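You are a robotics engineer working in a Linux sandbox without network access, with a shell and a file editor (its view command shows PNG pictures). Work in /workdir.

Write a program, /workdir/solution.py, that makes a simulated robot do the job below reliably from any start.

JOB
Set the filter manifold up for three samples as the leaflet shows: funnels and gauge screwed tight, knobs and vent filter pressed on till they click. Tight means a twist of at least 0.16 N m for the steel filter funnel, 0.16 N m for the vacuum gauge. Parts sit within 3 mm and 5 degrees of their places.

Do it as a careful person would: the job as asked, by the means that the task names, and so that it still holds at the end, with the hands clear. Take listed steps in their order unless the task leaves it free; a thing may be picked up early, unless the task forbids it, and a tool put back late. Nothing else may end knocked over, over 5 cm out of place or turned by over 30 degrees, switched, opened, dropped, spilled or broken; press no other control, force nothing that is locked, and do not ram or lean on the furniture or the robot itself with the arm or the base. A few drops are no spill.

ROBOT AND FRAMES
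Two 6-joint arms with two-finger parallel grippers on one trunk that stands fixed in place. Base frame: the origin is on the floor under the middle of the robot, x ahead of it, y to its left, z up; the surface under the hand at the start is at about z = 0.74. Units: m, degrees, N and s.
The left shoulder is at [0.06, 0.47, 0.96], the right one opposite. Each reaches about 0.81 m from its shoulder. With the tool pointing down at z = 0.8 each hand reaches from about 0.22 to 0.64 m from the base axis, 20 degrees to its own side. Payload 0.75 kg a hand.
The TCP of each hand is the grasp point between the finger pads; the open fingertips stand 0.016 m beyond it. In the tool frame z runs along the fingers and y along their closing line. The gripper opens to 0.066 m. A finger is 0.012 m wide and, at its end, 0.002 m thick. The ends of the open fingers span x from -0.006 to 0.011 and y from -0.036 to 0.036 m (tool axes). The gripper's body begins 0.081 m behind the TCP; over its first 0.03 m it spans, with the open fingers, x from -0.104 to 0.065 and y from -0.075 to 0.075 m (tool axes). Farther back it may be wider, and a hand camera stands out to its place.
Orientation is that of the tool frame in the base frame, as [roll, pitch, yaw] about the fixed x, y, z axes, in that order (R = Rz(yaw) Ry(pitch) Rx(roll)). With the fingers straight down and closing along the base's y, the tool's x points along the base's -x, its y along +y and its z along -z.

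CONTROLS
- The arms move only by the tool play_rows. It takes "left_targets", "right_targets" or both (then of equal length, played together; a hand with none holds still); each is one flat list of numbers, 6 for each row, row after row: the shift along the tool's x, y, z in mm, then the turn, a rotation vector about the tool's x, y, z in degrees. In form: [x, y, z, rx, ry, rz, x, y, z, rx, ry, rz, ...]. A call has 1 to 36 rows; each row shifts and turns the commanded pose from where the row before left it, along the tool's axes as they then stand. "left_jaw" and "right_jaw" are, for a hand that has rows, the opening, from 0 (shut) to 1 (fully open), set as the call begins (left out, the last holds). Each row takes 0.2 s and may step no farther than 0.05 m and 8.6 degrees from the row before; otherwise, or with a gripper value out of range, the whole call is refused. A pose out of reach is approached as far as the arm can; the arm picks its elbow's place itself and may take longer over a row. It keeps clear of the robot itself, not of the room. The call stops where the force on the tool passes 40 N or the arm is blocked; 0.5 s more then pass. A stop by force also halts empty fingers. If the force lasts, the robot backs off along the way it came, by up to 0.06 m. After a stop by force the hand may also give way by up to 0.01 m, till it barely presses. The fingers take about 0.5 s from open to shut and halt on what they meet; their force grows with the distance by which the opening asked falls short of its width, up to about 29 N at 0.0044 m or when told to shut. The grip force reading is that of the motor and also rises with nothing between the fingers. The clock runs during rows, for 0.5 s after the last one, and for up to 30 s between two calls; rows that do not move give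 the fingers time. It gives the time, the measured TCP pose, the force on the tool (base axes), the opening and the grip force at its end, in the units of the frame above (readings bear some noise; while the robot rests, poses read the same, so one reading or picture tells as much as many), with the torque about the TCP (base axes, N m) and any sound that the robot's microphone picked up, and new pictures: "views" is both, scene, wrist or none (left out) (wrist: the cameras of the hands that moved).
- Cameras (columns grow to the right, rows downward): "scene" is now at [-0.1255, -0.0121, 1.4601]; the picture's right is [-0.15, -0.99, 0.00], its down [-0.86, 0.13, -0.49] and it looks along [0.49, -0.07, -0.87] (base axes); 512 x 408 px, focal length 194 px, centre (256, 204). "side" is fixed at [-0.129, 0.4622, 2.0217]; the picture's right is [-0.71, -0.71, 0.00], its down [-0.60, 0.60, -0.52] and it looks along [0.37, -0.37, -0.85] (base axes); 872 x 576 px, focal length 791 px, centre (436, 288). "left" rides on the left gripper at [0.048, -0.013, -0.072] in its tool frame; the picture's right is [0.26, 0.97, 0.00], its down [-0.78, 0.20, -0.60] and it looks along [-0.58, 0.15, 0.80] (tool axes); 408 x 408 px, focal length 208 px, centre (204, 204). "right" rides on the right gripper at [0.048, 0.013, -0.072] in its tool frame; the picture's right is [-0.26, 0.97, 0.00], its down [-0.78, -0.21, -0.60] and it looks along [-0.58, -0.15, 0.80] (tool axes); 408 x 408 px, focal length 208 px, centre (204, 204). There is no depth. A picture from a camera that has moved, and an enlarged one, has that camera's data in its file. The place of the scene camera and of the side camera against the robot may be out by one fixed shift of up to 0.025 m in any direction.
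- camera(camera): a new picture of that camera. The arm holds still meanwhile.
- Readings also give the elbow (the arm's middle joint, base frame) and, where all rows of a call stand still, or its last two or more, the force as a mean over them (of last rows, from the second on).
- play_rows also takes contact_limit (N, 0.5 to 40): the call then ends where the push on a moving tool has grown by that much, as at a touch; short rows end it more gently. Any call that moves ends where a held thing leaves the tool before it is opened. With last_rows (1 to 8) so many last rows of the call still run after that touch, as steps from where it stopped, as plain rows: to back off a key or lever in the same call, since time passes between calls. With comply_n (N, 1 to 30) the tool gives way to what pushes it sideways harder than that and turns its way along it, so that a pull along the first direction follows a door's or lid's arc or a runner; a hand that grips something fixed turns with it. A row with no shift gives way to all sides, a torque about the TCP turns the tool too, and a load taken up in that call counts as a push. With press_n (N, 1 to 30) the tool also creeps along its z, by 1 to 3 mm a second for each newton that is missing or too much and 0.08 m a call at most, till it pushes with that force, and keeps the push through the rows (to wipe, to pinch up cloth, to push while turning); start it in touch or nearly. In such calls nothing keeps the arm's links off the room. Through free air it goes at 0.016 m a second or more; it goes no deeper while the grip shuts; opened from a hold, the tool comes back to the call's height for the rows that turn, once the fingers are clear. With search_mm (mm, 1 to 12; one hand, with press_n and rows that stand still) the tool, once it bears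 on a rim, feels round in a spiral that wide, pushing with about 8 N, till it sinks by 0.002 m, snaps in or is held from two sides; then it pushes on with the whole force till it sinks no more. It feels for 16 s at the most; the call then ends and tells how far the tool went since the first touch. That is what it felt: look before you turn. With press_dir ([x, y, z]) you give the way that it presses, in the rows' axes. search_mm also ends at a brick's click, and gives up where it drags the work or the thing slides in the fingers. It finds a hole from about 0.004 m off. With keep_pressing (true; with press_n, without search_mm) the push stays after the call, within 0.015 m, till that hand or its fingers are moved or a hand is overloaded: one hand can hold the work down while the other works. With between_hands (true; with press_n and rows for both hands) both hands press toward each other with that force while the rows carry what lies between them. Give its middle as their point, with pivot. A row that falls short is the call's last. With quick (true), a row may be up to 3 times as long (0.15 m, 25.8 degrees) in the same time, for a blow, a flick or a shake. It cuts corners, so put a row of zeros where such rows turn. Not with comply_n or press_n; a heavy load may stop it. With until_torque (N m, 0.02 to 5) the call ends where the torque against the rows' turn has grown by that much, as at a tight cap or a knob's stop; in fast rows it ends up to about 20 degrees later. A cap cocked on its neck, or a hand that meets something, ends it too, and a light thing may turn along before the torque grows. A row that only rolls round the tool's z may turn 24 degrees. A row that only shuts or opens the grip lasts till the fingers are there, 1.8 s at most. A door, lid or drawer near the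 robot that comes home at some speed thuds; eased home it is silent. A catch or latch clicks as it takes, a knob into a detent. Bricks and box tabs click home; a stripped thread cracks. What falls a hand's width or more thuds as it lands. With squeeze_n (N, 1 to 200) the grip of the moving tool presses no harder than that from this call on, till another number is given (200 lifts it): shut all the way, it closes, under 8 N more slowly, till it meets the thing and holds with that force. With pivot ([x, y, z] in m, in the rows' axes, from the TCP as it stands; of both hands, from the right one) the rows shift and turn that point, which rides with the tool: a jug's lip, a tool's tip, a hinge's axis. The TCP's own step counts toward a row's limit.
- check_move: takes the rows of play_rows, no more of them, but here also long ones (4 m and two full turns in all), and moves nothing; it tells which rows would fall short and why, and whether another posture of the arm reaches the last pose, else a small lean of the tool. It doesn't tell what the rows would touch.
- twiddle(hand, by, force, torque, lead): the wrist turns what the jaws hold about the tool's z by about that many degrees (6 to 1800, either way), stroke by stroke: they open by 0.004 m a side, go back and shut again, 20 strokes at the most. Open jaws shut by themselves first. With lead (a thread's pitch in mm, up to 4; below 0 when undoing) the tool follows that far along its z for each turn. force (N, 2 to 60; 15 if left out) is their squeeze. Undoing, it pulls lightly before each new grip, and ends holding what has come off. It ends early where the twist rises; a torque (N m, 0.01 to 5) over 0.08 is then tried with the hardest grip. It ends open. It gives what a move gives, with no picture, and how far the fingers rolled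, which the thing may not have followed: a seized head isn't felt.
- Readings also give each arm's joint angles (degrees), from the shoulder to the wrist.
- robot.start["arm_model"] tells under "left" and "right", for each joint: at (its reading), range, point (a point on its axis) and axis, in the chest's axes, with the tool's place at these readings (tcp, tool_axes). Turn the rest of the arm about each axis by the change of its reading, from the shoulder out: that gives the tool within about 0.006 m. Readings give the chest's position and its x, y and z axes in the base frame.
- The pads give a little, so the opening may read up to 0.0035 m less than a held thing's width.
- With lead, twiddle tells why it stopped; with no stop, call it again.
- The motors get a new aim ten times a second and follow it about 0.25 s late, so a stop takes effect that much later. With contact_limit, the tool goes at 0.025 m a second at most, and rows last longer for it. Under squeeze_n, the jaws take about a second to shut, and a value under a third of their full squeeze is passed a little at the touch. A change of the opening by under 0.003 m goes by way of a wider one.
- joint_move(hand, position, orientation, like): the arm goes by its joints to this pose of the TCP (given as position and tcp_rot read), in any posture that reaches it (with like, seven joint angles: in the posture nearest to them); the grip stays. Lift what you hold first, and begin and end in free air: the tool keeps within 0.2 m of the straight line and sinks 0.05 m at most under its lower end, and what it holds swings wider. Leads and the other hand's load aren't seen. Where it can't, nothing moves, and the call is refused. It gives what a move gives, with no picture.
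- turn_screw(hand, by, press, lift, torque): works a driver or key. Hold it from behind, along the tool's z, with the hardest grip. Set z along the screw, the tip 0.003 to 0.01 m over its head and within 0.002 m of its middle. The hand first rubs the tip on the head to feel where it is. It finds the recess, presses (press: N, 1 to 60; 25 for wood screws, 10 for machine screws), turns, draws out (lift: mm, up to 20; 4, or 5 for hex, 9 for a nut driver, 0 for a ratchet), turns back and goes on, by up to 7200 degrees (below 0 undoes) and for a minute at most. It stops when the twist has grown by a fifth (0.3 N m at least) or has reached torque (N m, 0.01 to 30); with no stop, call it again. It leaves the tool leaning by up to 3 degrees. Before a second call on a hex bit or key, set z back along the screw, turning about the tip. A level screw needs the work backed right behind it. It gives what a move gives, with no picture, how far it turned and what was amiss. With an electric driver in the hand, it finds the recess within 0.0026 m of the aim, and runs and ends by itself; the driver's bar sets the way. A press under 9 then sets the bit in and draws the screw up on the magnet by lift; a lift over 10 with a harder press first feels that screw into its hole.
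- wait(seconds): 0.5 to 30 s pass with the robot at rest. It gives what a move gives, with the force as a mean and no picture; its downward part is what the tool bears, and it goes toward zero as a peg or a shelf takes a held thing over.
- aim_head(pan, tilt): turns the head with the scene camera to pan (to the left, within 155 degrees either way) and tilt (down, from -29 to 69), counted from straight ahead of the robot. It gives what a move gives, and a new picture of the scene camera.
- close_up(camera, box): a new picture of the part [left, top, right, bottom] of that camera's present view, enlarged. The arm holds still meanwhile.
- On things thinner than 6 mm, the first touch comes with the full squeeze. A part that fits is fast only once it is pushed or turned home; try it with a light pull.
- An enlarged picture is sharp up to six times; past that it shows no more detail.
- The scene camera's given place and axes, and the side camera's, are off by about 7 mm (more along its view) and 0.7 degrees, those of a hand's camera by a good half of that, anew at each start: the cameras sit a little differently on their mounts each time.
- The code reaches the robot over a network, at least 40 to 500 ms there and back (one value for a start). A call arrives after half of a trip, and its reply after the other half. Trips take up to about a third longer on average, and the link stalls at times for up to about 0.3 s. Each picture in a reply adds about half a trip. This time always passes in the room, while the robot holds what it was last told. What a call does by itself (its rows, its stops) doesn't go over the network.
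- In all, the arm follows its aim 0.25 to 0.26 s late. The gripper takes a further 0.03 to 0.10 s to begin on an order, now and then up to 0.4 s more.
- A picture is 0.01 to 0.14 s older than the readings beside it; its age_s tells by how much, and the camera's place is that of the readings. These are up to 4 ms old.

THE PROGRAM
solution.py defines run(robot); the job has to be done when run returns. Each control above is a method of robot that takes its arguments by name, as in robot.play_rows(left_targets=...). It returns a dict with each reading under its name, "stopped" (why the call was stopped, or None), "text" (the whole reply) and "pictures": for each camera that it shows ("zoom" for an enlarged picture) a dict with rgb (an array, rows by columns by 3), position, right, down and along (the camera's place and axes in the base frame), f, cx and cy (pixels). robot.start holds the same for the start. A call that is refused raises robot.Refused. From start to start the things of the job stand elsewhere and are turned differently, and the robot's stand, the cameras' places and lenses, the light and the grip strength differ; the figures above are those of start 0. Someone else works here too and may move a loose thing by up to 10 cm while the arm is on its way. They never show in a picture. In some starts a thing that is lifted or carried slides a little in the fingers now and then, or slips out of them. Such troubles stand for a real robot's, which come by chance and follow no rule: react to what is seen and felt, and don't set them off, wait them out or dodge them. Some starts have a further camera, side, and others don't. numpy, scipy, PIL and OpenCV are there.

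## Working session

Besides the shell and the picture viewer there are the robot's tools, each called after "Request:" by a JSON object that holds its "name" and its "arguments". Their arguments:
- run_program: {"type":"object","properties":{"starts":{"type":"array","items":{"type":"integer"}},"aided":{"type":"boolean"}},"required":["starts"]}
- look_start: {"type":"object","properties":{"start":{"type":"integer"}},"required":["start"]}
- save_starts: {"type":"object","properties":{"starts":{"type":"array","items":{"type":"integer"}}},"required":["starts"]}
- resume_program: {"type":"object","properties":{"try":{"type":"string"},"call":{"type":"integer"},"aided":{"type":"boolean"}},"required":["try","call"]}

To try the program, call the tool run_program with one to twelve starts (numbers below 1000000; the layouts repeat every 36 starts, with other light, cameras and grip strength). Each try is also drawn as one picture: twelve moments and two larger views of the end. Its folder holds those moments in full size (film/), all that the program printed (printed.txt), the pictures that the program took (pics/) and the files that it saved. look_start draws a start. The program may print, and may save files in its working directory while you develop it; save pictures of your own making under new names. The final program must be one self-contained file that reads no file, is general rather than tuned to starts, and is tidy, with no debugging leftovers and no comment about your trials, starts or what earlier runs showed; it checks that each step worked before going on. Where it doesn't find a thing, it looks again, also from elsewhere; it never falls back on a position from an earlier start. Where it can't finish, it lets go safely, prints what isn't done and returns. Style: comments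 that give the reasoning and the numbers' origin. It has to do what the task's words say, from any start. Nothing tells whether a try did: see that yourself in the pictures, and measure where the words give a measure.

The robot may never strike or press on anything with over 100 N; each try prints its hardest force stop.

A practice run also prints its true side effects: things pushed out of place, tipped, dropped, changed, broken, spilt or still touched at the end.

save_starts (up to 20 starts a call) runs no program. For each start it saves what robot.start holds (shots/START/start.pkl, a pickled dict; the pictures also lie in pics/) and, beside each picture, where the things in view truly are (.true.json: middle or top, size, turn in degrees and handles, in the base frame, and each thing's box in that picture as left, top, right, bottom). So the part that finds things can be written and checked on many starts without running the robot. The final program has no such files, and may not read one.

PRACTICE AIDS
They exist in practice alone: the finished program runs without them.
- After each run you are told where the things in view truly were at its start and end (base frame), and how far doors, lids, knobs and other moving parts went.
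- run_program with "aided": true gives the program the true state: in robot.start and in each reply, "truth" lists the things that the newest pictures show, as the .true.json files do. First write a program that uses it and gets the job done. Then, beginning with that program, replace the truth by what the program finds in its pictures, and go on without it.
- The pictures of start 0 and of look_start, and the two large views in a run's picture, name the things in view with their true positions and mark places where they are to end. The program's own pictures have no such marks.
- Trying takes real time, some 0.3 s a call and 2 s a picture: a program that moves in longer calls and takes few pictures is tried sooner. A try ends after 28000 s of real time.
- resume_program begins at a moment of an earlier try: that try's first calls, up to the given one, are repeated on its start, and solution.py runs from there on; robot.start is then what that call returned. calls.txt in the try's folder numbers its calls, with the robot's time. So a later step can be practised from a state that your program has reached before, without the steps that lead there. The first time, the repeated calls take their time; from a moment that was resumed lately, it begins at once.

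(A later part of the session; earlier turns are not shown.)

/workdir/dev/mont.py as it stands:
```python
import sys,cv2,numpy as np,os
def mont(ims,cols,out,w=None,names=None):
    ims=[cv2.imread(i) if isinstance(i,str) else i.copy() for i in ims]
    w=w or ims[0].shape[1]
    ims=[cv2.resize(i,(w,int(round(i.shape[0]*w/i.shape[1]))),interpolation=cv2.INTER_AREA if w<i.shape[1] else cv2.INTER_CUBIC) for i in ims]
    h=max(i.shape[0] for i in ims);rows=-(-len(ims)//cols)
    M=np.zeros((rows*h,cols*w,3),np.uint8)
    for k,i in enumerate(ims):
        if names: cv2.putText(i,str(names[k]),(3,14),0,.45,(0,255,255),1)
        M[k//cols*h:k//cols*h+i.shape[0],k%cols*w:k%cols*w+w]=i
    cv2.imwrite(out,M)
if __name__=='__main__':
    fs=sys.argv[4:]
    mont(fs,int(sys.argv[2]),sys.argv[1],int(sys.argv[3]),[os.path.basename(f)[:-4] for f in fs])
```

View /workdir/v/a.png

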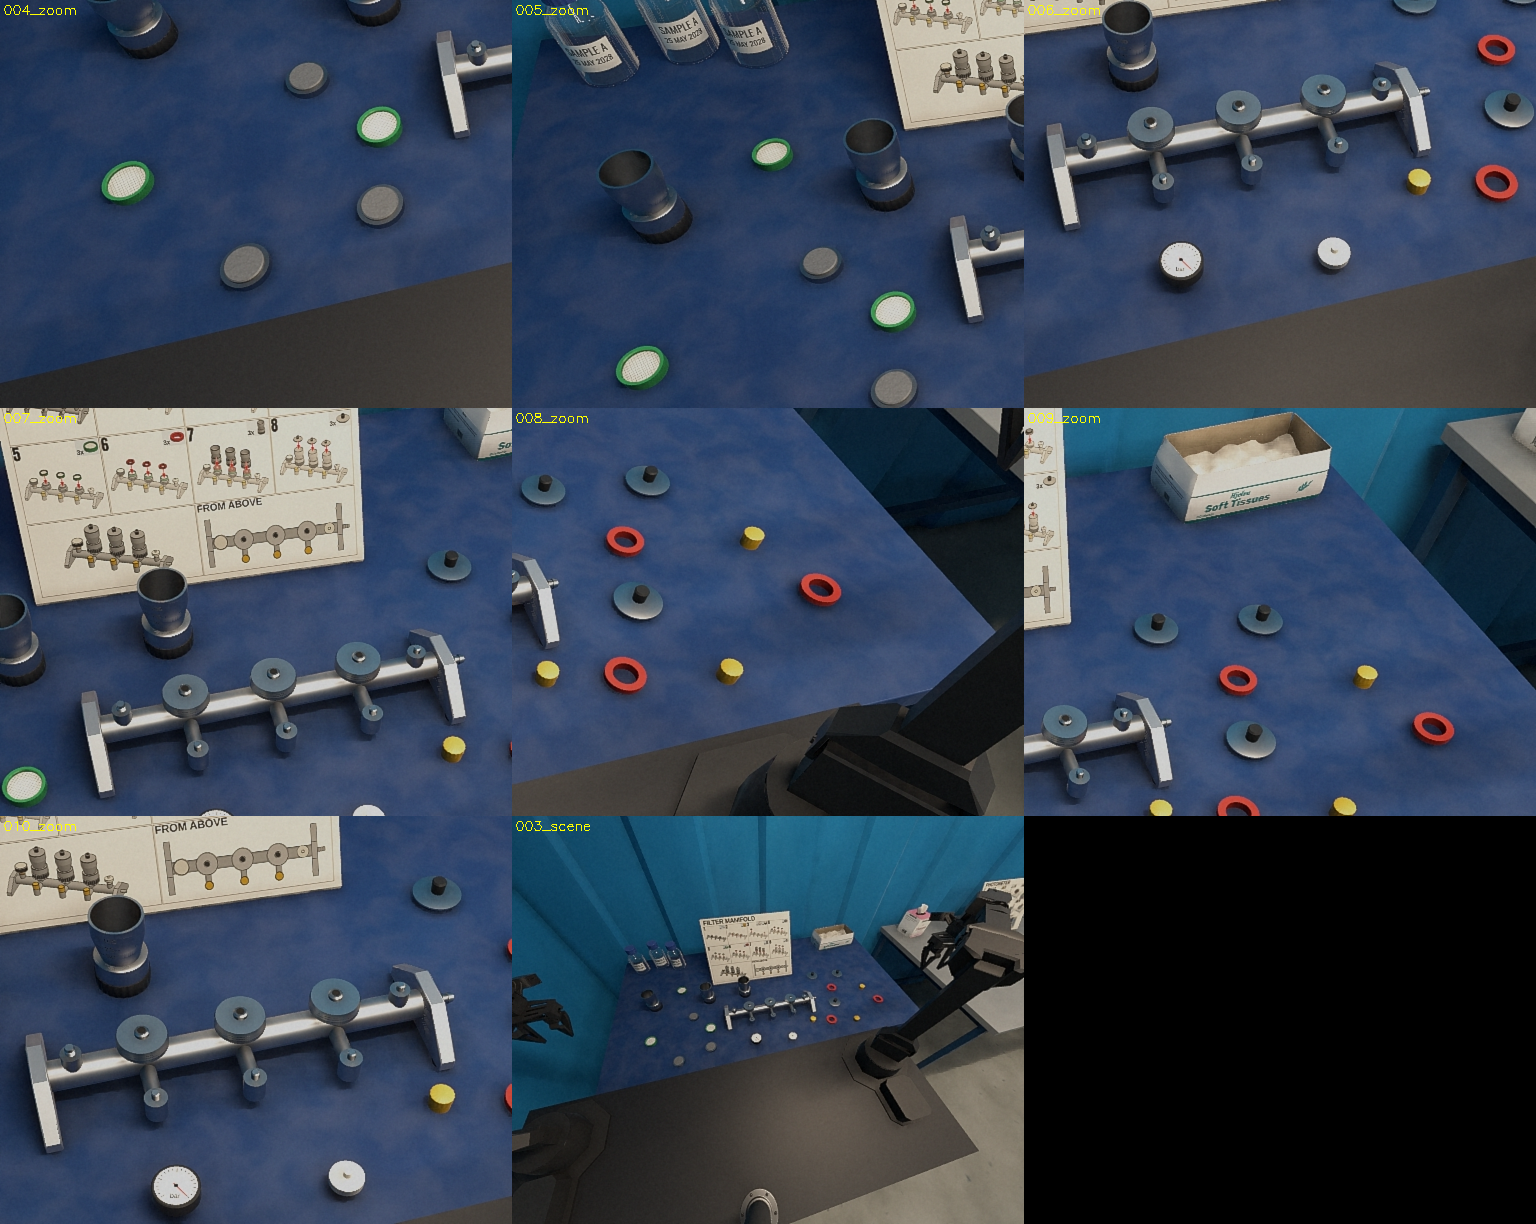

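```bash
cd /workdir; sed -n 12,27p runs/004_start0/printed.txt; python3 - <<'E'
import pickle
L=pickle.load(open('runs/004_start0/log.pkl','rb'))
for tag,side,p,R,r in L:
    if tag=='view': print(r['right_joint angles'],[ (k,v) for k,v in r.items() if not k.startswith(('left_','right_','chest','head','truth','pict','text'))])
E
d=runs/004_start0/pics; python3 dev/mont.py v/a.png 5 330 $d/0[1-9]*right.png
```

```text
 t 22.0 cmd [ 0.35 -0.5   0.95] err mm [ 0.8 -3.4  0.2] deg [-0.6 -0.4  0.1] F [0.1, 0.1, 1.0] [0.06, -0.01, 0.03] g 0.066 0.0 None
view t 24.2 cmd [ 0.42 -0.35  0.9 ] err mm [-2.3 -4.6 -2.7] deg [-0.9  0.3  0.2] F [-2.6, -1.7, -0.6] [-0.03, -0.05, 0.04] g 0.066 0.2 None
view t 26.4 cmd [ 0.42 -0.35  0.9 ] err mm [-0.8 -4.3 -2. ] deg [-1.   0.1 -0.8] F [-0.1, -0.6, -0.6] [0.02, 0.01, -0.05] g 0.066 0.0 None
view t 28.6 cmd [ 0.42 -0.35  0.9 ] err mm [-0.3 -3.9 -1.8] deg [-1.   0.  -0.8] F [-1.5, -0.8, -1.1] [0.02, -0.03, -0.04] g 0.066 0.1 None
view t 31.1 cmd [ 0.42 -0.35  0.9 ] err mm [-0.3 -3.7 -1.7] deg [-1.   0.1 -0.6] F [-0.1, 0.0, -0.4] [0.02, 0.01, -0.02] g 0.066 0.1 None
view t 33.7 cmd [ 0.42 -0.2   0.9 ] err mm [ -1.7 -88.1  -2.1] deg [ -1.1  -1.2 -96.8] F [-2.7, -1.1, -0.3] [0.05, -0.03, -0.02] g 0.066 0.1 None
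view t 34.5 cmd [ 0.42 -0.2   0.9 ] err mm [ -1.9 -87.   -2.3] deg [  -0.4   -2.2 -156.4] F [-2.9, -1.1, -0.6] [0.06, 0.0, 0.0] g 0.066 0.1 None
view t 35.3 cmd [ 0.42 -0.2   0.9 ] err mm [ -1.2 -85.4  -2.3] deg [ -1.6   2.3 144.4] F [0.2, 0.0, -0.3] [-0.04, 0.06, 0.01] g 0.066 0.0 None
view t 36.2 cmd [ 0.42 -0.2   0.9 ] err mm [ -1.8 -84.3  -2. ] deg [-2.3  0.9 74.8] F [-1.3, -0.8, -0.4] [0.05, -0.04, 0.0] g 0.066 0.0 None
view t 37.0 cmd [ 0.42 -0.06  0.9 ] err mm [  -2.3 -223.    -2.1] deg [ -1.2  -2.7 -94.7] F [0.6, 0.6, 0.3] [0.03, 0.02, 0.02] g 0.066 0.0 None
view t 37.8 cmd [ 0.42 -0.06  0.9 ] err mm [  -3.3 -221.2   -2. ] deg [   0.5   -4.  -154.1] F [0.7, -0.2, 0.7] [0.01, 0.05, -0.03] g 0.066 0.0 None
view t 38.6 cmd [ 0.42 -0.06  0.9 ] err mm [  -3.6 -220.2   -2. ] deg [ -2.5   3.3 146.2] F [0.3, -0.4, 0.7] [0.01, 0.01, -0.05] g 0.066 0.0 None
view t 39.5 cmd [ 0.42 -0.06  0.9 ] err mm [  -3.9 -219.1   -1.9] deg [-3.5  1.  76.7] F [0.1, 0.2, -0.3] [-0.01, 0.04, -0.07] g 0.066 0.1 None
view t 43.5 cmd [ 0.4 -0.2  0.9] err mm [ 142.9 -124.9    3.1] deg [-3.5  1.4 78. ] F [-4.3, -1.3, 0.0] [-0.01, 0.02, 0.07] g 0.066 0.0 None
 t 44.3 cmd [ 0.42 -0.2   0.9 ] err mm [ 127.6 -108.9    1. ] deg [-3.5  1.3 77.6] F [-3.7, -1.8, 0.3] [-0.02, -0.05, 0.05] g 0.066 0.1 None
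back t 45.1 cmd [ 0.4 -0.2  0.9] err mm [ 145.9 -125.    -5.5] deg [-3.3  1.9 77.2] F [5.1, 1.7, -0.5] [0.04, 0.05, -0.06] g 0.066 0.0 None
[18.3, 11.0, 0.0, 108.2, -0.8, 61.4, 78.4] [('stopped', None), ('t', 24.2), ("right joints allow a turn about the tool's z of", [90.0, -250.0])]
[18.4, 11.1, 0.0, 107.8, -1.1, 61.5, 19.6] [('stopped', None), ('t', 26.4), ("right joints allow a turn about the tool's z of", [150.0, -190.0])]
[18.4, 11.2, 0.0, 107.7, -1.2, 61.5, -40.3] [('stopped', None), ('t', 28.6), ("right joints allow a turn about the tool's z of", [210.0, -130.0])]
[18.4, 11.2, 0.0, 107.7, -1.1, 61.5, -110.4] [('stopped', None), ('t', 31.1), ("right joints allow a turn about the tool's z of", [280.0, -60.0])]
[27.5, 15.3, 0.0, 101.7, -1.4, 63.6, -175.1] [('stopped', None), ('t', 33.7), ('right hand out of reach, approached as far as the arm can', 'row 10 (row 10: joint 6 at its end (1 is at the shoulder); short by 0.002 m and 4.0 degrees)'), ("right joints allow a turn about the tool's z of", [350.0, 0.0])]
[27.8, 15.4, 0.0, 101.5, -1.6, 63.8, -175.2] [('stopped', None), ('t', 34.5), ('right hand out of reach, approached as far as the arm can', 'row 1 (row 1: joint 6 at its end (1 is at the shoulder); short by 0.002 m and 7.0 degrees)'), ("right joints allow a turn about the tool's z of", [350.0, 0.0])]
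[28.2, 15.5, 0.0, 101.4, -2.3, 63.5, -175.2] [('stopped', None), ('t', 35.3), ('right hand out of reach, approached as far as the arm can', 'row 1 (row 1: joint 6 at its end (1 is at the shoulder); short by 0.001 m and 7.0 degrees)'), ("right joints allow a turn about the tool's z of", [350.0, 0.0])]
[28.6, 15.5, 0.0, 101.4, -2.6, 63.5, -175.1] [('stopped', None), ('t', 36.2), ('right hand out of reach, approached as far as the arm can', 'row 1 (row 1: joint 6 at its end (1 is at the shoulder); short by 0.001 m and 7.0 degrees)'), ("right joints allow a turn about the tool's z of", [350.0, 0.0])]
[28.9, 15.5, 0.0, 101.4, -2.9, 63.6, -175.1] [('stopped', None), ('t', 37.0), ('right hand out of reach, approached as far as the arm can', 'row 1 (row 1: joint 6 at its end (1 is at the shoulder); short by 0.005 m and 7.0 degrees)'), ("right joints allow a turn about the tool's z of", [350.0, 0.0])]
[29.3, 15.5, 0.0, 101.4, -3.2, 63.6, -175.1] [('stopped', None), ('t', 37.8), ('right hand out of reach, approached as far as the arm can', 'row 1 (row 1: joint 6 at its end (1 is at the shoulder); short by 0.002 m and 7.0 degrees)'), ("right joints allow a turn about the tool's z of", [350.0, 0.0])]
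[29.5, 15.5, 0.0, 101.4, -3.4, 63.6, -175.2] [('stopped', None), ('t', 38.6), ('right hand out of reach, approached as far as the arm can', 'row 1 (row 1: joint 6 at its end (1 is at the shoulder); short by 0.001 m and 7.0 degrees)'), ("right joints allow a turn about the tool's z of", [350.0, 0.0])]
[29.9, 15.5, 0.0, 101.4, -3.8, 63.5, -175.2] [('stopped', None), ('t', 39.5), ('right hand out of reach, approached as far as the arm can', 'row 1 (row 1: joint 6 at its end (1 is at the shoulder); short by 0.001 m and 7.0 degrees)'), ("right joints allow a turn about the tool's z of", [350.0, 0.0])]
[18.1, 33.2, 0.0, 71.6, -3.6, 75.3, -59.1] [('stopped', None), ('t', 43.5), ("right joints allow a turn about the tool's z of", [230.0, -110.0])]
```

View /workdir/v/a.png

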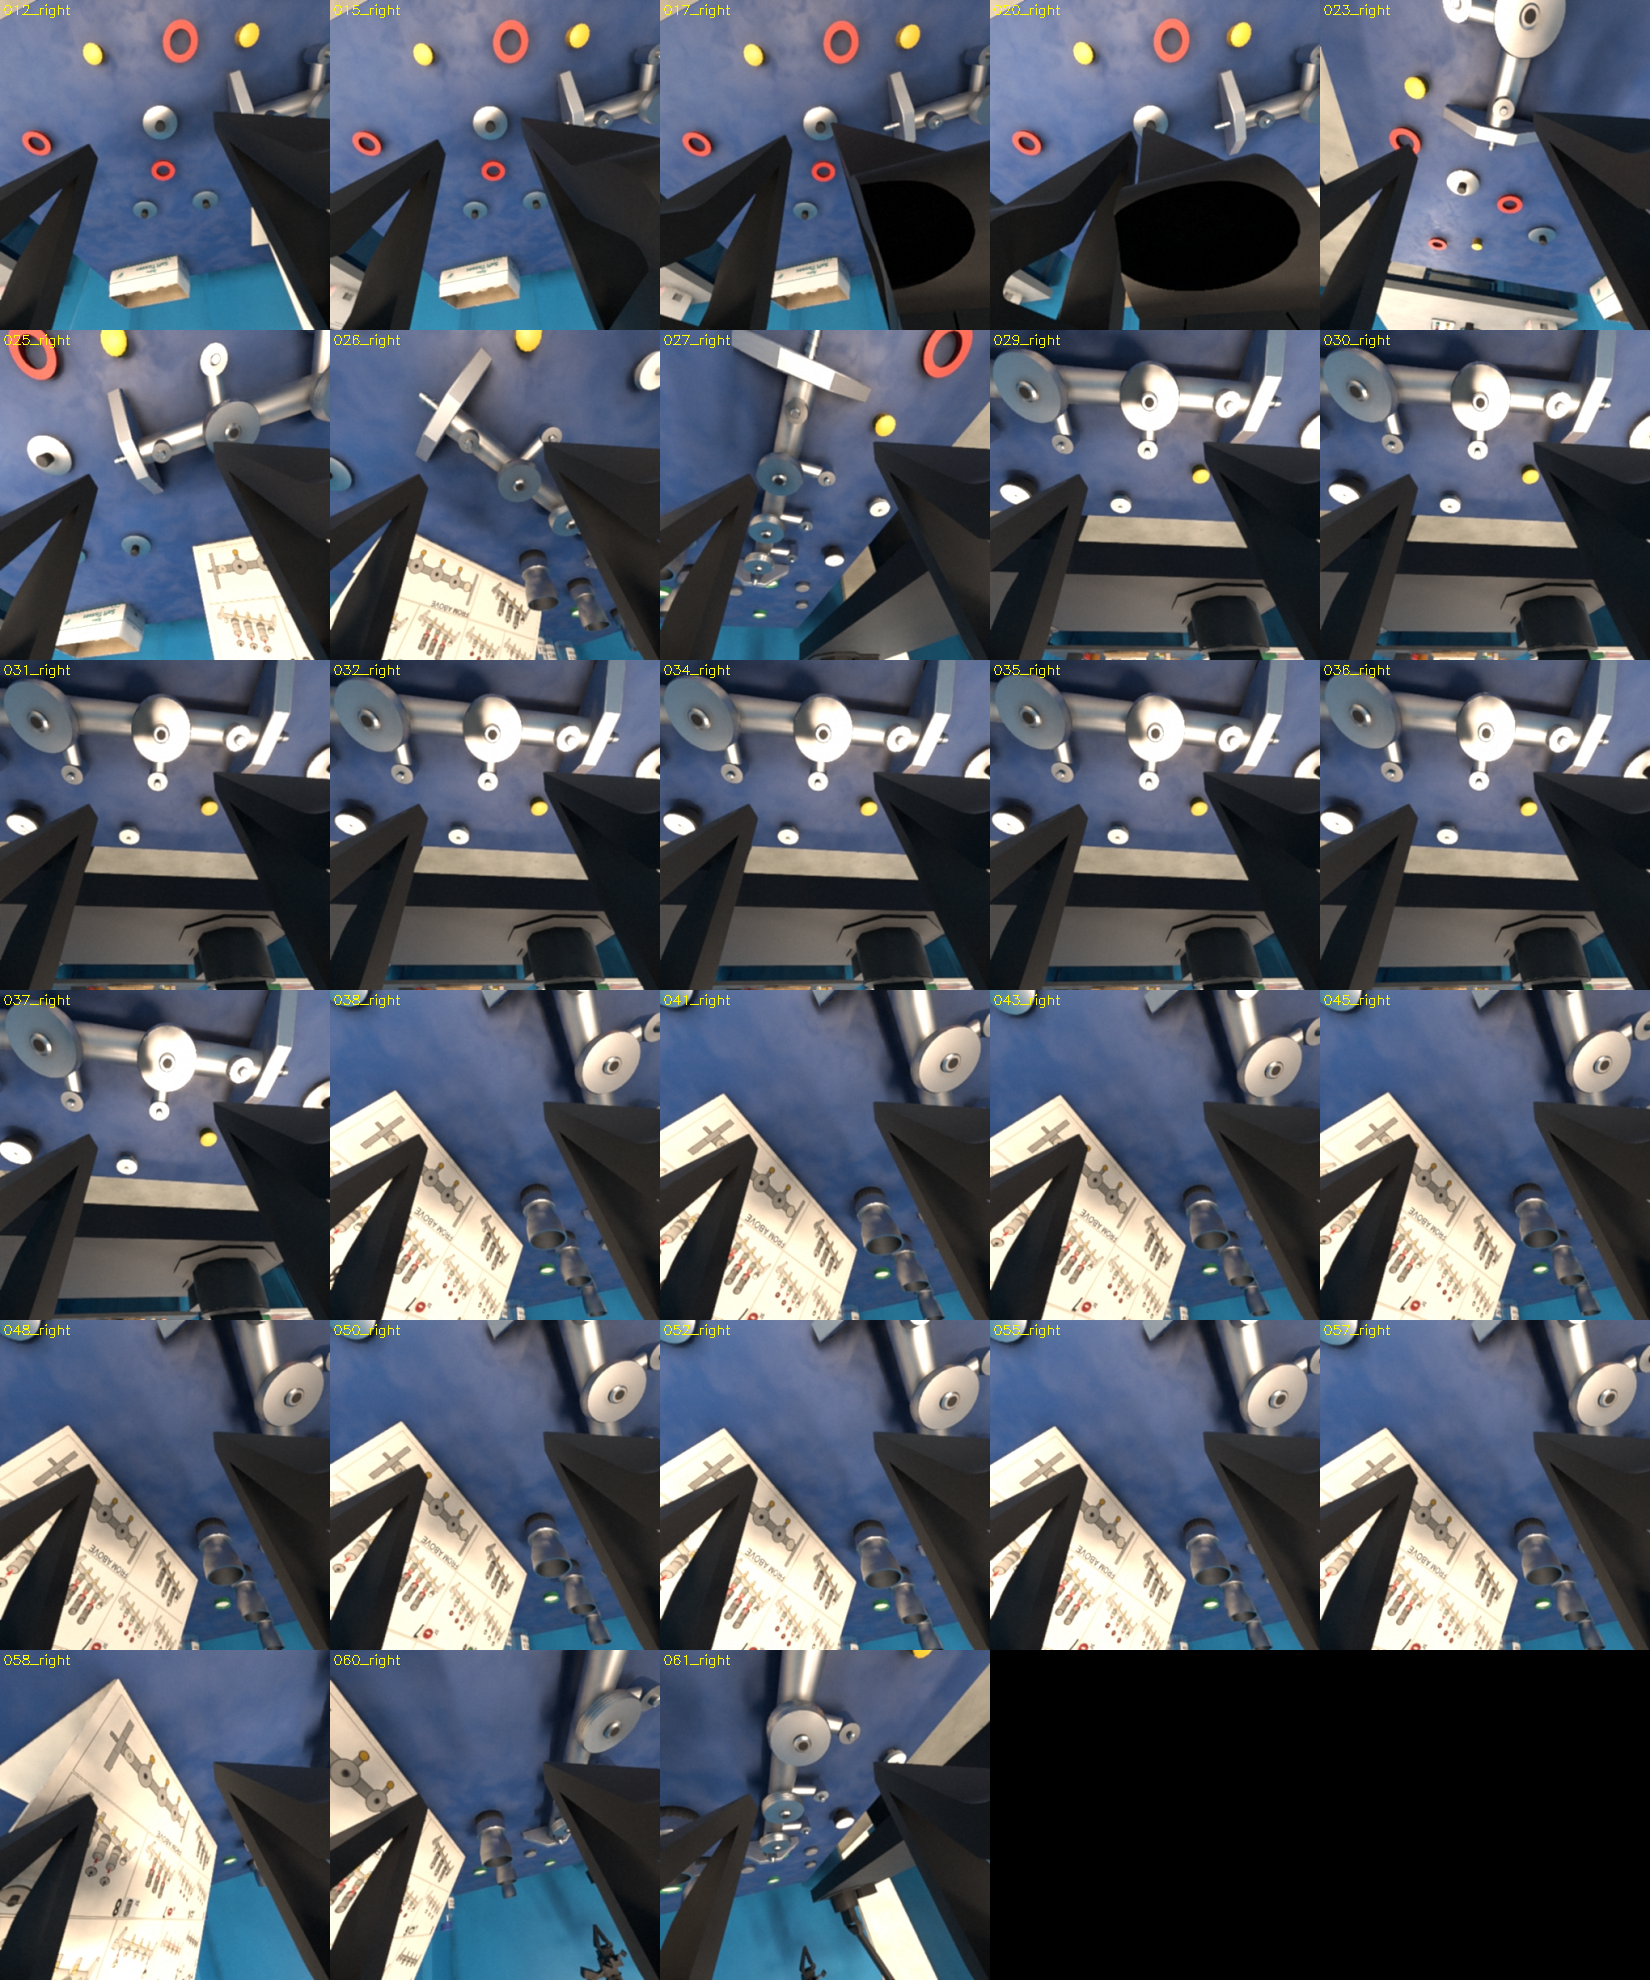

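```bash
cd /workdir; cat > dev/base1.py <<'E'
import numpy as np, pickle, os, time, cv2
from scipy.spatial.transform import Rotation as Rot
np.set_printoptions(precision=4,suppress=True,linewidth=200)
DOWN=np.diag([-1.,1,-1])
def Rz(d): return Rot.from_euler('z',d,degrees=True).as_matrix()
def Ry(d): return Rot.from_euler('y',d,degrees=True).as_matrix()
def Rx(d): return Rot.from_euler('x',d,degrees=True).as_matrix()
def pose(p,R):
    T=np.eye(4);T[:3,:3]=R;T[:3,3]=p;return T
inv=np.linalg.inv
SH={'left':np.array([.06,.47,.96]),'right':np.array([.06,-.47,.96])}
TOOL=Ry(-90)@DOWN
UP=np.array([.05955,0,.3]);FORE=.3;HAND=.1997
def fk(side,q):
    R=Rz(q[0])@Ry(q[1]);p=SH[side]+R@UP
    R=R@Ry(q[2]-90);p=p+R[:,0]*FORE
    R=R@Rx(q[3])@Ry(q[4])@Rx(q[5])
    return pose(p+R[:,0]*HAND,R@TOOL)
def ik(side,T):
    w=T[:3,3]-HAND*T[:3,2]-SH[side];A=np.linalg.norm(UP);D=np.linalg.norm(w)
    if D>A+FORE: return None
    q1=np.degrees(np.arctan2(w[1],w[0]));el=np.degrees(np.arcsin(w[2]/D))
    q2=np.degrees(np.arctan2(UP[2],UP[0]))-el-np.degrees(np.arccos((A*A+D*D-FORE**2)/(2*A*D)))
    ph=np.degrees(np.arccos((FORE**2+D*D-A*A)/(2*FORE*D)))-el
    e=Rot.from_matrix((Rz(q1)@Ry(ph)).T@T[:3,:3]@TOOL.T).as_euler('XYX',degrees=True)
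    return np.array([q1,q2,ph+90-q2,*e])
LOG=[]
def proj(c,P):
    d=np.asarray(P)-c['position'];z=d@c['along']
    return np.stack([c['cx']+c['f']*(d@c['right'])/z,c['cy']+c['f']*(d@c['down'])/z],-1)
def zoom(robot,cam,uv,half,tag=''):
    W,H=(512,408) if cam=='scene' else (408,408) if cam!='side' else (872,576)
    hx,hy=half*W/H,half
    u=np.clip(uv[0],hx,W-hx);v=np.clip(uv[1],hy,H-hy)
    r=robot.close_up(camera=cam,box=[int(u-hx),int(v-hy),int(u+hx),int(v+hy)]);LOG.append((tag or 'zoom',cam,None,r));return r
class Arm:
    def __init__(s,robot,side):
        s.robot=robot;s.side=side;s.read(robot.start);s.qc=s.q.copy()
    def read(s,r):
        s.r=r;s.T=pose(r[s.side+'_position'],Rot.from_euler('xyz',r[s.side+'_tcp_rot'],degrees=True).as_matrix());s.q=ik(s.side,s.T)
    def goq(s,q,still=0,tag='',**kw):
        A=fk(s.side,s.qc);B=fk(s.side,q)
        n=int(max(1,np.ceil(np.linalg.norm(A[:3,3]-B[:3,3])/.03),np.ceil((np.abs(q-s.qc).max()+abs(q[0]-s.qc[0]))/7.)))
        rows=[]
        for i in range(n):
            B=fk(s.side,s.qc+(q-s.qc)*(i+1)/n);D=inv(A)@B;A=B
            rows+=list(D[:3,3]*1000)+list(Rot.from_matrix(D[:3,:3]).as_rotvec(degrees=True))
        rows+=[0]*6*still
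        rows=[float(x) for x in rows]
        while len(rows)>216:
            s.robot.play_rows(**{s.side+'_targets':rows[:216]});rows=rows[216:]
        r=s.robot.play_rows(**{s.side+'_targets':rows},**kw)
        s.qc=q.copy();s.read(r);LOG.append((tag,s.side,q.copy(),r))
        print(tag,'t',r['t'],'q',np.round(q,1),'err',np.round(s.q-q,2),np.round(np.delete(r[s.side+'_joint angles'],2)-s.q,1),r['stopped'],[v for k,v in r.items() if 'reach' in k])
        return r
    def go(s,p,R,**kw): return s.goq(ik(s.side,pose(p,R)),**kw)
E
cat dev/base1.py > solution.py; cat >> solution.py <<'E'
def run(robot):
    a=Arm(robot,'right');l=Arm(robot,'left')
    l.go([.3,.45,1.0],DOWN)
    sg=1
    for y in (-.35,-.2,-.06):
        for yaw in (-60,0,60,130)[::sg]:
            a.go([.42,y,.90],Rz(yaw)@DOWN,views='wrist',tag='view',still=1)
        sg=-sg
    a.go([.40,-.2,.90],DOWN,views='wrist',tag='view',still=1)
    q0=a.qc.copy()
    for j in range(6):
        for sg in (1,-1):
            a.goq(q0+np.eye(6)[j]*sg*(3 if j<3 else 8));a.goq(q0,views='wrist',tag='back',still=1)
    for y,yaw in ((-.38,0),(-.25,20),(-.15,50),(-.04,0)):
        a.go([.40,y,.875],Rz(yaw)@Ry(-30)@DOWN,views='wrist',tag='tilt',still=1)
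    for y,yaw in ((-.04,0),(-.2,0),(-.36,0)):
        a.go([.36,y,.85],Rz(yaw)@Ry(-40)@DOWN,views='wrist',tag='tilt',still=1)
        zoom(robot,'right',(204,110),70)
    a.go([.36,-.36,.92],DOWN)
    pickle.dump(LOG,open('log.pkl','wb'))
    print('\n'*3000)
E
```

```text
(no output)
```

Request:
{"name": "run_program", "arguments": {"starts": [0,2,3,7], "aided": true}}

```text
start 0: the program ran to its end; ended at 89 s after 49 calls; force stops 0; side effects: none; picture: runs/005_start0/film.png
truly, at the start (base frame, m): steel filter support middle [0.275, 0.211, 0.746], turned -34.0 degrees; green membrane holder middle [0.662, 0.197, 0.745], turned -72.0 degrees; red seal ring middle [0.367, -0.732, 0.745], turned 32.0 degrees; funnel lid middle [0.607, -0.482, 0.753], turned 47.0 degrees; steel filter support middle [0.481, 0.147, 0.746], turned 177.0 degrees; green membrane holder middle [0.4, 0.077, 0.745], turned 55.0 degrees; red seal ring middle [0.495, -0.544, 0.745], turned -91.0 degrees; funnel lid middle [0.405, -0.517, 0.753], turned -106.0 degrees; steel filter support middle [0.307, 0.084, 0.746], turned 161.0 degrees; green membrane holder middle [0.394, 0.323, 0.745], turned -69.0 degrees; red seal ring middle [0.311, -0.456, 0.745], turned -10.0 degrees; funnel lid middle [0.59, -0.621, 0.753], turned 6.0 degrees; steel filter funnel middle [0.572, 0.067, 0.786], turned -180.0 degrees; yellow valve knob middle [0.461, -0.697, 0.749], turned 86.0 degrees; steel filter funnel middle [0.57, -0.108, 0.786], turned -124.0 degrees; yellow valve knob middle [0.332, -0.374, 0.749], turned -93.0 degrees
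truly, at the end (base frame, m): steel filter support middle [0.275, 0.211, 0.746], turned -34.0 degrees; green membrane holder middle [0.662, 0.197, 0.745], turned -72.0 degrees; red seal ring middle [0.367, -0.732, 0.745], turned 32.0 degrees; funnel lid middle [0.607, -0.482, 0.753], turned 47.0 degrees; steel filter support middle [0.481, 0.147, 0.746], turned 177.0 degrees; green membrane holder middle [0.4, 0.077, 0.745], turned 55.0 degrees; red seal ring middle [0.495, -0.544, 0.745], turned -91.0 degrees; funnel lid middle [0.405, -0.517, 0.753], turned -106.0 degrees; steel filter support middle [0.307, 0.084, 0.746], turned 161.0 degrees; green membrane holder middle [0.394, 0.323, 0.745], turned -69.0 degrees; red seal ring middle [0.311, -0.456, 0.745], turned -10.0 degrees; funnel lid middle [0.59, -0.621, 0.753], turned 6.0 degrees; steel filter funnel middle [0.572, 0.067, 0.786], turned -180.0 degrees; yellow valve knob middle [0.461, -0.697, 0.749], turned 86.0 degrees; steel filter funnel middle [0.57, -0.108, 0.786], turned -124.0 degrees; yellow valve knob middle [0.332, -0.374, 0.749], turned -93.0 degrees

start 2: the program ran to its end; ended at 87 s after 49 calls; force stops 0; side effects: none; picture: runs/005_start2/film.png
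truly, at the start (base frame, m): steel filter support middle [0.274, 0.002, 0.746], turned -164.0 degrees; green membrane holder middle [0.562, -0.186, 0.745], turned 83.0 degrees; red seal ring middle [0.32, -0.532, 0.745], turned -37.0 degrees; funnel lid middle [0.59, -0.581, 0.753], turned 10.0 degrees; steel filter support middle [0.325, -0.125, 0.746], turned 97.0 degrees; green membrane holder middle [0.599, 0.049, 0.745], turned -32.0 degrees; red seal ring middle [0.416, -0.543, 0.745], turned -146.0 degrees; funnel lid middle [0.564, -0.366, 0.753], turned 157.0 degrees; steel filter support middle [0.323, 0.105, 0.746], turned -59.0 degrees; green membrane holder middle [0.378, 0.233, 0.745], turned 52.0 degrees; red seal ring middle [0.338, -0.742, 0.745], turned -161.0 degrees; funnel lid middle [0.34, -0.628, 0.753], turned -164.0 degrees; steel filter funnel middle [0.447, 0.054, 0.786], turned 81.0 degrees; yellow valve knob middle [0.508, -0.779, 0.749], turned 85.0 degrees; steel filter funnel middle [0.593, -0.064, 0.786], turned 141.0 degrees; yellow valve knob middle [0.318, -0.309, 0.749], turned 132.0 degrees
truly, at the end (base frame, m): steel filter support middle [0.274, 0.002, 0.746], turned -164.0 degrees; green membrane holder middle [0.562, -0.186, 0.745], turned 83.0 degrees; red seal ring middle [0.32, -0.532, 0.745], turned -37.0 degrees; funnel lid middle [0.59, -0.581, 0.753], turned 10.0 degrees; steel filter support middle [0.325, -0.125, 0.746], turned 97.0 degrees; green membrane holder middle [0.599, 0.049, 0.745], turned -32.0 degrees; red seal ring middle [0.416, -0.543, 0.745], turned -146.0 degrees; funnel lid middle [0.564, -0.366, 0.753], turned 157.0 degrees; steel filter support middle [0.323, 0.105, 0.746], turned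 -59.0 degrees; green membrane holder middle [0.378, 0.233, 0.745], turned 52.0 degrees; red seal ring middle [0.338, -0.742, 0.745], turned -161.0 degrees; funnel lid middle [0.34, -0.628, 0.753], turned -164.0 degrees; steel filter funnel middle [0.447, 0.054, 0.786], turned 81.0 degrees; yellow valve knob middle [0.508, -0.779, 0.749], turned 85.0 degrees; steel filter funnel middle [0.593, -0.064, 0.786], turned 141.0 degrees; yellow valve knob middle [0.318, -0.309, 0.749], turned 132.0 degrees

start 3: the program ran to its end; ended at 92 s after 49 calls; force stops 0; side effects: none; picture: runs/005_start3/film.png
truly, at the start (base frame, m): steel filter support middle [0.286, -0.119, 0.746], turned -68.0 degrees; green membrane holder middle [0.515, 0.178, 0.745], turned -1.0 degrees; red seal ring middle [0.291, -0.419, 0.745], turned 135.0 degrees; funnel lid middle [0.367, -0.594, 0.753], turned -17.0 degrees; steel filter support middle [0.35, 0.246, 0.746], turned 77.0 degrees; green membrane holder middle [0.312, 0.075, 0.745], turned -122.0 degrees; red seal ring middle [0.562, -0.593, 0.745], turned -139.0 degrees; funnel lid middle [0.562, -0.414, 0.753], turned 170.0 degrees; steel filter support middle [0.395, 0.056, 0.746], turned 20.0 degrees; green membrane holder middle [0.337, 0.333, 0.745], turned 71.0 degrees; red seal ring middle [0.281, -0.505, 0.745], turned 9.0 degrees; funnel lid middle [0.69, -0.496, 0.753], turned 65.0 degrees; steel filter funnel middle [0.567, -0.142, 0.786], turned -47.0 degrees; yellow valve knob middle [0.499, -0.499, 0.749], turned -128.0 degrees; steel filter funnel middle [0.567, 0.053, 0.786], turned -129.0 degrees; yellow valve knob middle [0.402, -0.758, 0.749], turned 103.0 degrees
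truly, at the end (base frame, m): steel filter support middle [0.286, -0.119, 0.746], turned -68.0 degrees; green membrane holder middle [0.515, 0.178, 0.745], turned -1.0 degrees; red seal ring middle [0.291, -0.419, 0.745], turned 135.0 degrees; funnel lid middle [0.367, -0.594, 0.753], turned -17.0 degrees; steel filter support middle [0.35, 0.246, 0.746], turned 77.0 degrees; green membrane holder middle [0.312, 0.075, 0.745], turned -122.0 degrees; red seal ring middle [0.562, -0.593, 0.745], turned -139.0 degrees; funnel lid middle [0.562, -0.414, 0.753], turned 170.0 degrees; steel filter support middle [0.395, 0.056, 0.746], turned 20.0 degrees; green membrane holder middle [0.337, 0.333, 0.745], turned 71.0 degrees; red seal ring middle [0.281, -0.505, 0.745], turned 9.0 degrees; funnel lid middle [0.69, -0.496, 0.753], turned 65.0 degrees; steel filter funnel middle [0.567, -0.142, 0.786], turned -47.0 degrees; yellow valve knob middle [0.499, -0.499, 0.749], turned -128.0 degrees; steel filter funnel middle [0.567, 0.053, 0.786], turned -129.0 degrees; yellow valve knob middle [0.402, -0.758, 0.749], turned 103.0 degrees

start 7: the program ran to its end; ended at 94 s after 49 calls; force stops 0; side effects: none; picture: runs/005_start7/film.png
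truly, at the start (base frame, m): steel filter support middle [0.318, 0.193, 0.746], turned 14.0 degrees; green membrane holder middle [0.293, -0.156, 0.745], turned 105.0 degrees; red seal ring middle [0.319, -0.435, 0.745], turned -118.0 degrees; funnel lid middle [0.407, -0.623, 0.753], turned -112.0 degrees; steel filter support middle [0.469, 0.133, 0.746], turned 60.0 degrees; green membrane holder middle [0.565, -0.161, 0.745], turned 16.0 degrees; red seal ring middle [0.62, -0.47, 0.745], turned 114.0 degrees; funnel lid middle [0.595, -0.313, 0.753], turned -146.0 degrees; steel filter support middle [0.282, 0.061, 0.746], turned -92.0 degrees; green membrane holder middle [0.467, 0.219, 0.745], turned 38.0 degrees; red seal ring middle [0.516, -0.555, 0.745], turned 26.0 degrees; funnel lid middle [0.385, -0.723, 0.753], turned 53.0 degrees; steel filter funnel middle [0.564, 0.109, 0.786], turned 114.0 degrees; yellow valve knob middle [0.635, -0.64, 0.749], turned -48.0 degrees; steel filter funnel middle [0.556, 0.216, 0.786], turned -11.0 degrees; yellow valve knob middle [0.261, -0.553, 0.749], turned -166.0 degrees
truly, at the end (base frame, m): steel filter support middle [0.318, 0.193, 0.746], turned 14.0 degrees; green membrane holder middle [0.293, -0.156, 0.745], turned 105.0 degrees; red seal ring middle [0.319, -0.435, 0.745], turned -118.0 degrees; funnel lid middle [0.407, -0.623, 0.753], turned -112.0 degrees; steel filter support middle [0.469, 0.133, 0.746], turned 60.0 degrees; green membrane holder middle [0.565, -0.161, 0.745], turned 16.0 degrees; red seal ring middle [0.62, -0.47, 0.745], turned 114.0 degrees; funnel lid middle [0.595, -0.313, 0.753], turned -146.0 degrees; steel filter support middle [0.282, 0.061, 0.746], turned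 -92.0 degrees; green membrane holder middle [0.467, 0.219, 0.745], turned 38.0 degrees; red seal ring middle [0.516, -0.555, 0.745], turned 26.0 degrees; funnel lid middle [0.385, -0.723, 0.753], turned 53.0 degrees; steel filter funnel middle [0.564, 0.109, 0.786], turned 114.0 degrees; yellow valve knob middle [0.635, -0.64, 0.749], turned -48.0 degrees; steel filter funnel middle [0.556, 0.216, 0.786], turned -11.0 degrees; yellow valve knob middle [0.261, -0.553, 0.749], turned -166.0 degrees
```

```bash
cd /workdir; d=runs/005_start0/pics; grep -v '^$' runs/005_start0/printed.txt | cut -c1-130;  python3 dev/mont.py v/a.png 4 480 $(ls $d/0[1-9]*.png | tail -8)
```

```text
 t 2.2 q [ -4.8 -21.2 123.    0.   78.2  -4.8] err [-0.12  0.9  -1.06 -0.23  0.44 -0.07] [ 9.8 -0.   0.   0.4  0.   9.6] None []
view t 7.6 q [ 18.4  11.  107.5  -0.   61.5  78.4] err [ 0.04 -0.22  0.02 -1.07 -0.19  0.55] [ 0.  -0.  -0.   0.1  0.  -0.1] None 
view t 10.2 q [ 18.4  11.  107.5  -0.   61.5  18.4] err [ 0.08 -0.09  0.09 -0.83  0.04  0.67] [-0.   0.   0.   0.   0.  -0.1] None
view t 12.8 q [ 18.4  11.  107.5   0.   61.5 -41.6] err [ 0.05  0.02  0.21 -0.97 -0.17  0.91] [ 0.   0.  -0.   0.1  0.  -0.1] None
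view t 15.9 q [  18.4   11.   107.5    0.    61.5 -111.6] err [ 0.02  0.14  0.13 -0.88  0.07  0.65] [ 0.  -0.1  0.1 -0.  -0.   0. 
view t 17.9 q [ 36.9  23.   89.1   0.   67.8 -93.1] err [-0.13 -0.33  1.41 -1.03 -0.34 -0.13] [ 0.1  0.  -0.  -0.1 -0.   0.1] None
view t 20.9 q [ 36.9  23.   89.1   0.   67.8 -23.1] err [-0.12  0.43  0.29 -1.09  0.37  0.19] [ 0.1  0.  -0.1 -0.   0.1 -0.1] None
view t 23.6 q [36.9 23.  89.1 -0.  67.8 36.9] err [-0.07  0.46  0.22 -1.17  0.38  0.17] [ 0.   0.  -0.   0.1  0.1 -0.1] None []
view t 26.2 q [36.9 23.  89.1  0.  67.8 96.9] err [-0.02  0.45  0.19 -1.1   0.09  0.2 ] [-0.   0.  -0.   0.1 -0.  -0.1] None []
view t 28.5 q [ 48.7  43.   54.5  -0.   82.5 108.7] err [-0.35  0.28  1.2  -0.99 -0.31 -0.4 ] [ 0.  -0.1  0.1 -0.  -0.1 -0. ] None
view t 31.1 q [48.7 43.  54.5 -0.  82.5 48.7] err [-0.1   0.68  0.35 -1.13  0.12  0.56] [-0.   0.  -0.   0.   0.1 -0.1] None []
view t 33.7 q [ 48.7  43.   54.5   0.   82.5 -11.3] err [ 0.    0.82  0.12 -1.02  0.09  0.44] [-0.  -0.   0.1 -0.1 -0.   0. ] None
view t 37.0 q [ 48.7  43.   54.5   0.   82.5 -81.3] err [ 0.01  0.78  0.37 -0.96 -0.09  0.26] [-0.   0.  -0.  -0.  -0.  -0.1] None
view t 41.6 q [38.5 20.3 93.6 -0.  66.2 38.5] err [ 0.36  1.72 -0.3  -1.05  0.1   0.28] [-0.   0.  -0.1  0.1  0.  -0. ] None []
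 t 42.4 q [41.5 20.3 93.6 -0.  66.2 38.5] err [ 0.3   1.68 -0.31 -1.13  0.23  0.65] [-0.1 -0.  -0.1  0.   0.1 -0.1] None []
back t 43.4 q [38.5 20.3 93.6 -0.  66.2 38.5] err [ 0.41  1.53 -0.17 -1.25 -0.05  0.63] [ 0.   0.   0.   0.   0.1 -0.1] None []
 t 44.2 q [35.5 20.3 93.6 -0.  66.2 38.5] err [ 0.15  1.43 -0.25 -1.04  0.35  0.56] [ 0.  -0.1 -0.   0.  -0.  -0.1] None []
back t 45.2 q [38.5 20.3 93.6 -0.  66.2 38.5] err [-0.01  1.47 -0.36 -1.02  0.28  0.6 ] [ 0.1 -0.  -0.   0.   0.  -0.1] None []
 t 46.0 q [38.5 23.3 93.6 -0.  66.2 38.5] err [-0.02  0.51 -0.27 -1.26  0.12  0.68] [-0.   0.  -0.1  0.1  0.2 -0. ] None []
back t 47.0 q [38.5 20.3 93.6 -0.  66.2 38.5] err [ 0.03  1.94 -0.35 -1.13  0.01  0.4 ] [ 0.  0. -0.  0.  0. -0.] None []
 t 47.9 q [38.5 17.3 93.6 -0.  66.2 38.5] err [ 0.06  2.12 -0.37 -1.11  0.14  0.5 ] [-0.   0.   0.   0.   0.1 -0. ] None []
back t 48.9 q [38.5 20.3 93.6 -0.  66.2 38.5] err [ 0.03  0.47 -0.27 -1.04  0.04  0.45] [ 0.   0.1 -0.1  0.   0.2 -0.1] None []
 t 49.7 q [38.5 20.3 96.6 -0.  66.2 38.5] err [ 0.06  0.53 -0.64 -1.08  0.19  0.47] [-0.   0.  -0.   0.1  0.1 -0.1] None []
back t 50.7 q [38.5 20.3 93.6 -0.  66.2 38.5] err [ 0.05  0.51  0.45 -1.16  0.28  0.52] [-0.   0.  -0.1  0.1  0.1 -0.2] None []
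 t 51.5 q [38.5 20.3 90.6 -0.  66.2 38.5] err [ 0.05  0.52  0.44 -1.1   0.29  0.47] [-0.   0.  -0.   0.1  0.  -0.1] None []
back t 52.5 q [38.5 20.3 93.6 -0.  66.2 38.5] err [ 0.04  0.55 -0.29 -0.97  0.06  0.43] [ 0.  -0.   0.  -0.   0.1 -0.1] None []
 t 53.5 q [38.5 20.3 93.6  8.  66.2 38.5] err [ 0.03  0.55 -0.23 -1.55  0.32  0.47] [ 0.  -0.  -0.   0.   0.1 -0. ] None []
back t 54.7 q [38.5 20.3 93.6 -0.  66.2 38.5] err [ 0.1   0.6  -0.01 -1.14 -0.14  0.68] [-0.1 -0.1  0.   0.1  0.1 -0.1] None []
 t 55.9 q [38.5 20.3 93.6 -8.  66.2 38.5] err [ 0.03  0.59  0.07 -0.72  0.05  0.25] [ 0.  -0.   0.1  0.   0.1 -0. ] None []
back t 57.0 q [38.5 20.3 93.6 -0.  66.2 38.5] err [ 0.03  0.58  0.18 -1.32 -0.18  0.38] [ 0.  -0.   0.1  0.  -0.  -0. ] None []
 t 58.1 q [38.5 20.3 93.6 -0.  74.2 38.5] err [ 0.06  0.57  0.21 -1.23 -0.3   0.27] [-0. -0.  0.  0.  0. -0.] None []
back t 59.3 q [38.5 20.3 93.6 -0.  66.2 38.5] err [ 0.03  0.56  0.2  -1.18  0.61  0.3 ] [ 0.  -0.   0.   0.1  0.   0. ] None []
 t 60.3 q [38.5 20.3 93.6 -0.  58.2 38.5] err [ 0.05  0.6   0.19 -1.25  0.41  0.46] [-0.  -0.1  0.   0.   0.  -0. ] None []
back t 61.5 q [38.5 20.3 93.6 -0.  66.2 38.5] err [ 0.05  0.57  0.21 -1.05 -0.53  0.38] [ 0. -0.  0.  0.  0. -0.] None []
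 t 62.5 q [38.5 20.3 93.6 -0.  66.2 46.5] err [ 0.06  0.58  0.22 -1.22 -0.07 -0.03] [-0. -0.  0.  0. -0. -0.] None []
back t 63.7 q [38.5 20.3 93.6 -0.  66.2 38.5] err [ 0.03  0.56  0.26 -1.33 -0.09  0.98] [ 0.  -0.  -0.   0.   0.1 -0. ] None []
 t 64.8 q [38.5 20.3 93.6 -0.  66.2 30.5] err [ 0.04  0.62  0.18 -1.13 -0.18  0.91] [ 0.  -0.1  0.1  0.  -0.  -0.1] None []
back t 66.0 q [38.5 20.3 93.6 -0.  66.2 38.5] err [ 0.06  0.58  0.24 -1.1  -0.16  0.01] [-0.  -0.  -0.   0.1  0.1 -0.1] None []
tilt t 68.8 q [ 20.5  -2.5 138.1 -32.9  18.9  49.4] err [ 0.23  0.86 -0.49 -1.54  0.69  1.11] [ 0.   0.   0.   0.1  0.1 -0.1] None
tilt t 70.7 q [ 37.1   5.7 127.3 -25.5  19.9  39. ] err [-0.8  -0.    0.58 -1.04  0.22  0.11] [ 0.  -0.   0.   0.2  0.1 -0.2] None
tilt t 73.3 q [ 41.4  14.7 114.   11.4  22.1 -18. ] err [-0.41  0.05  0.59 -2.65  0.08  1.96] [-0.  -0.  -0.   0.1  0.1 -0.2] None
tilt t 77.6 q [ 60.8  34.7  79.9 -32.5  54.4  77.5] err [-0.26  0.77  0.69 -1.01  0.3   0.14] [-0.1 -0.1  0.   0.1 -0.1 -0.1] None
tilt t 79.4 q [ 68.2  34.1  91.  -50.6  50.6 100.2] err [-0.44  1.68  0.29 -0.83  0.25  0.06] [ 0.   0.1 -0.1  0.  -0.  -0. ] None
tilt t 81.7 q [ 57.6  14.2 126.8 -68.5  35.7 114.5] err [ 0.34  1.37 -0.1  -0.98  1.12  0.53] [ 0.  -0.1  0.1  0.1 -0.1 -0.2] None
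tilt t 84.6 q [  32.7   -1.5  151.  -102.6   20.8  129.6] err [-1.11  0.3  -0.24 -1.11 -0.21 -0.7 ] [ 0.1  0.  -0.1  0.2 -0.  -0.2
 t 89.0 q [ 20.1  -0.9 119.    0.   61.9  20.1] err [ 0.39 -0.17  0.61 -1.46 -0.17  0.88] [-0. -0.  0. -0.  0. -0.] None []
```

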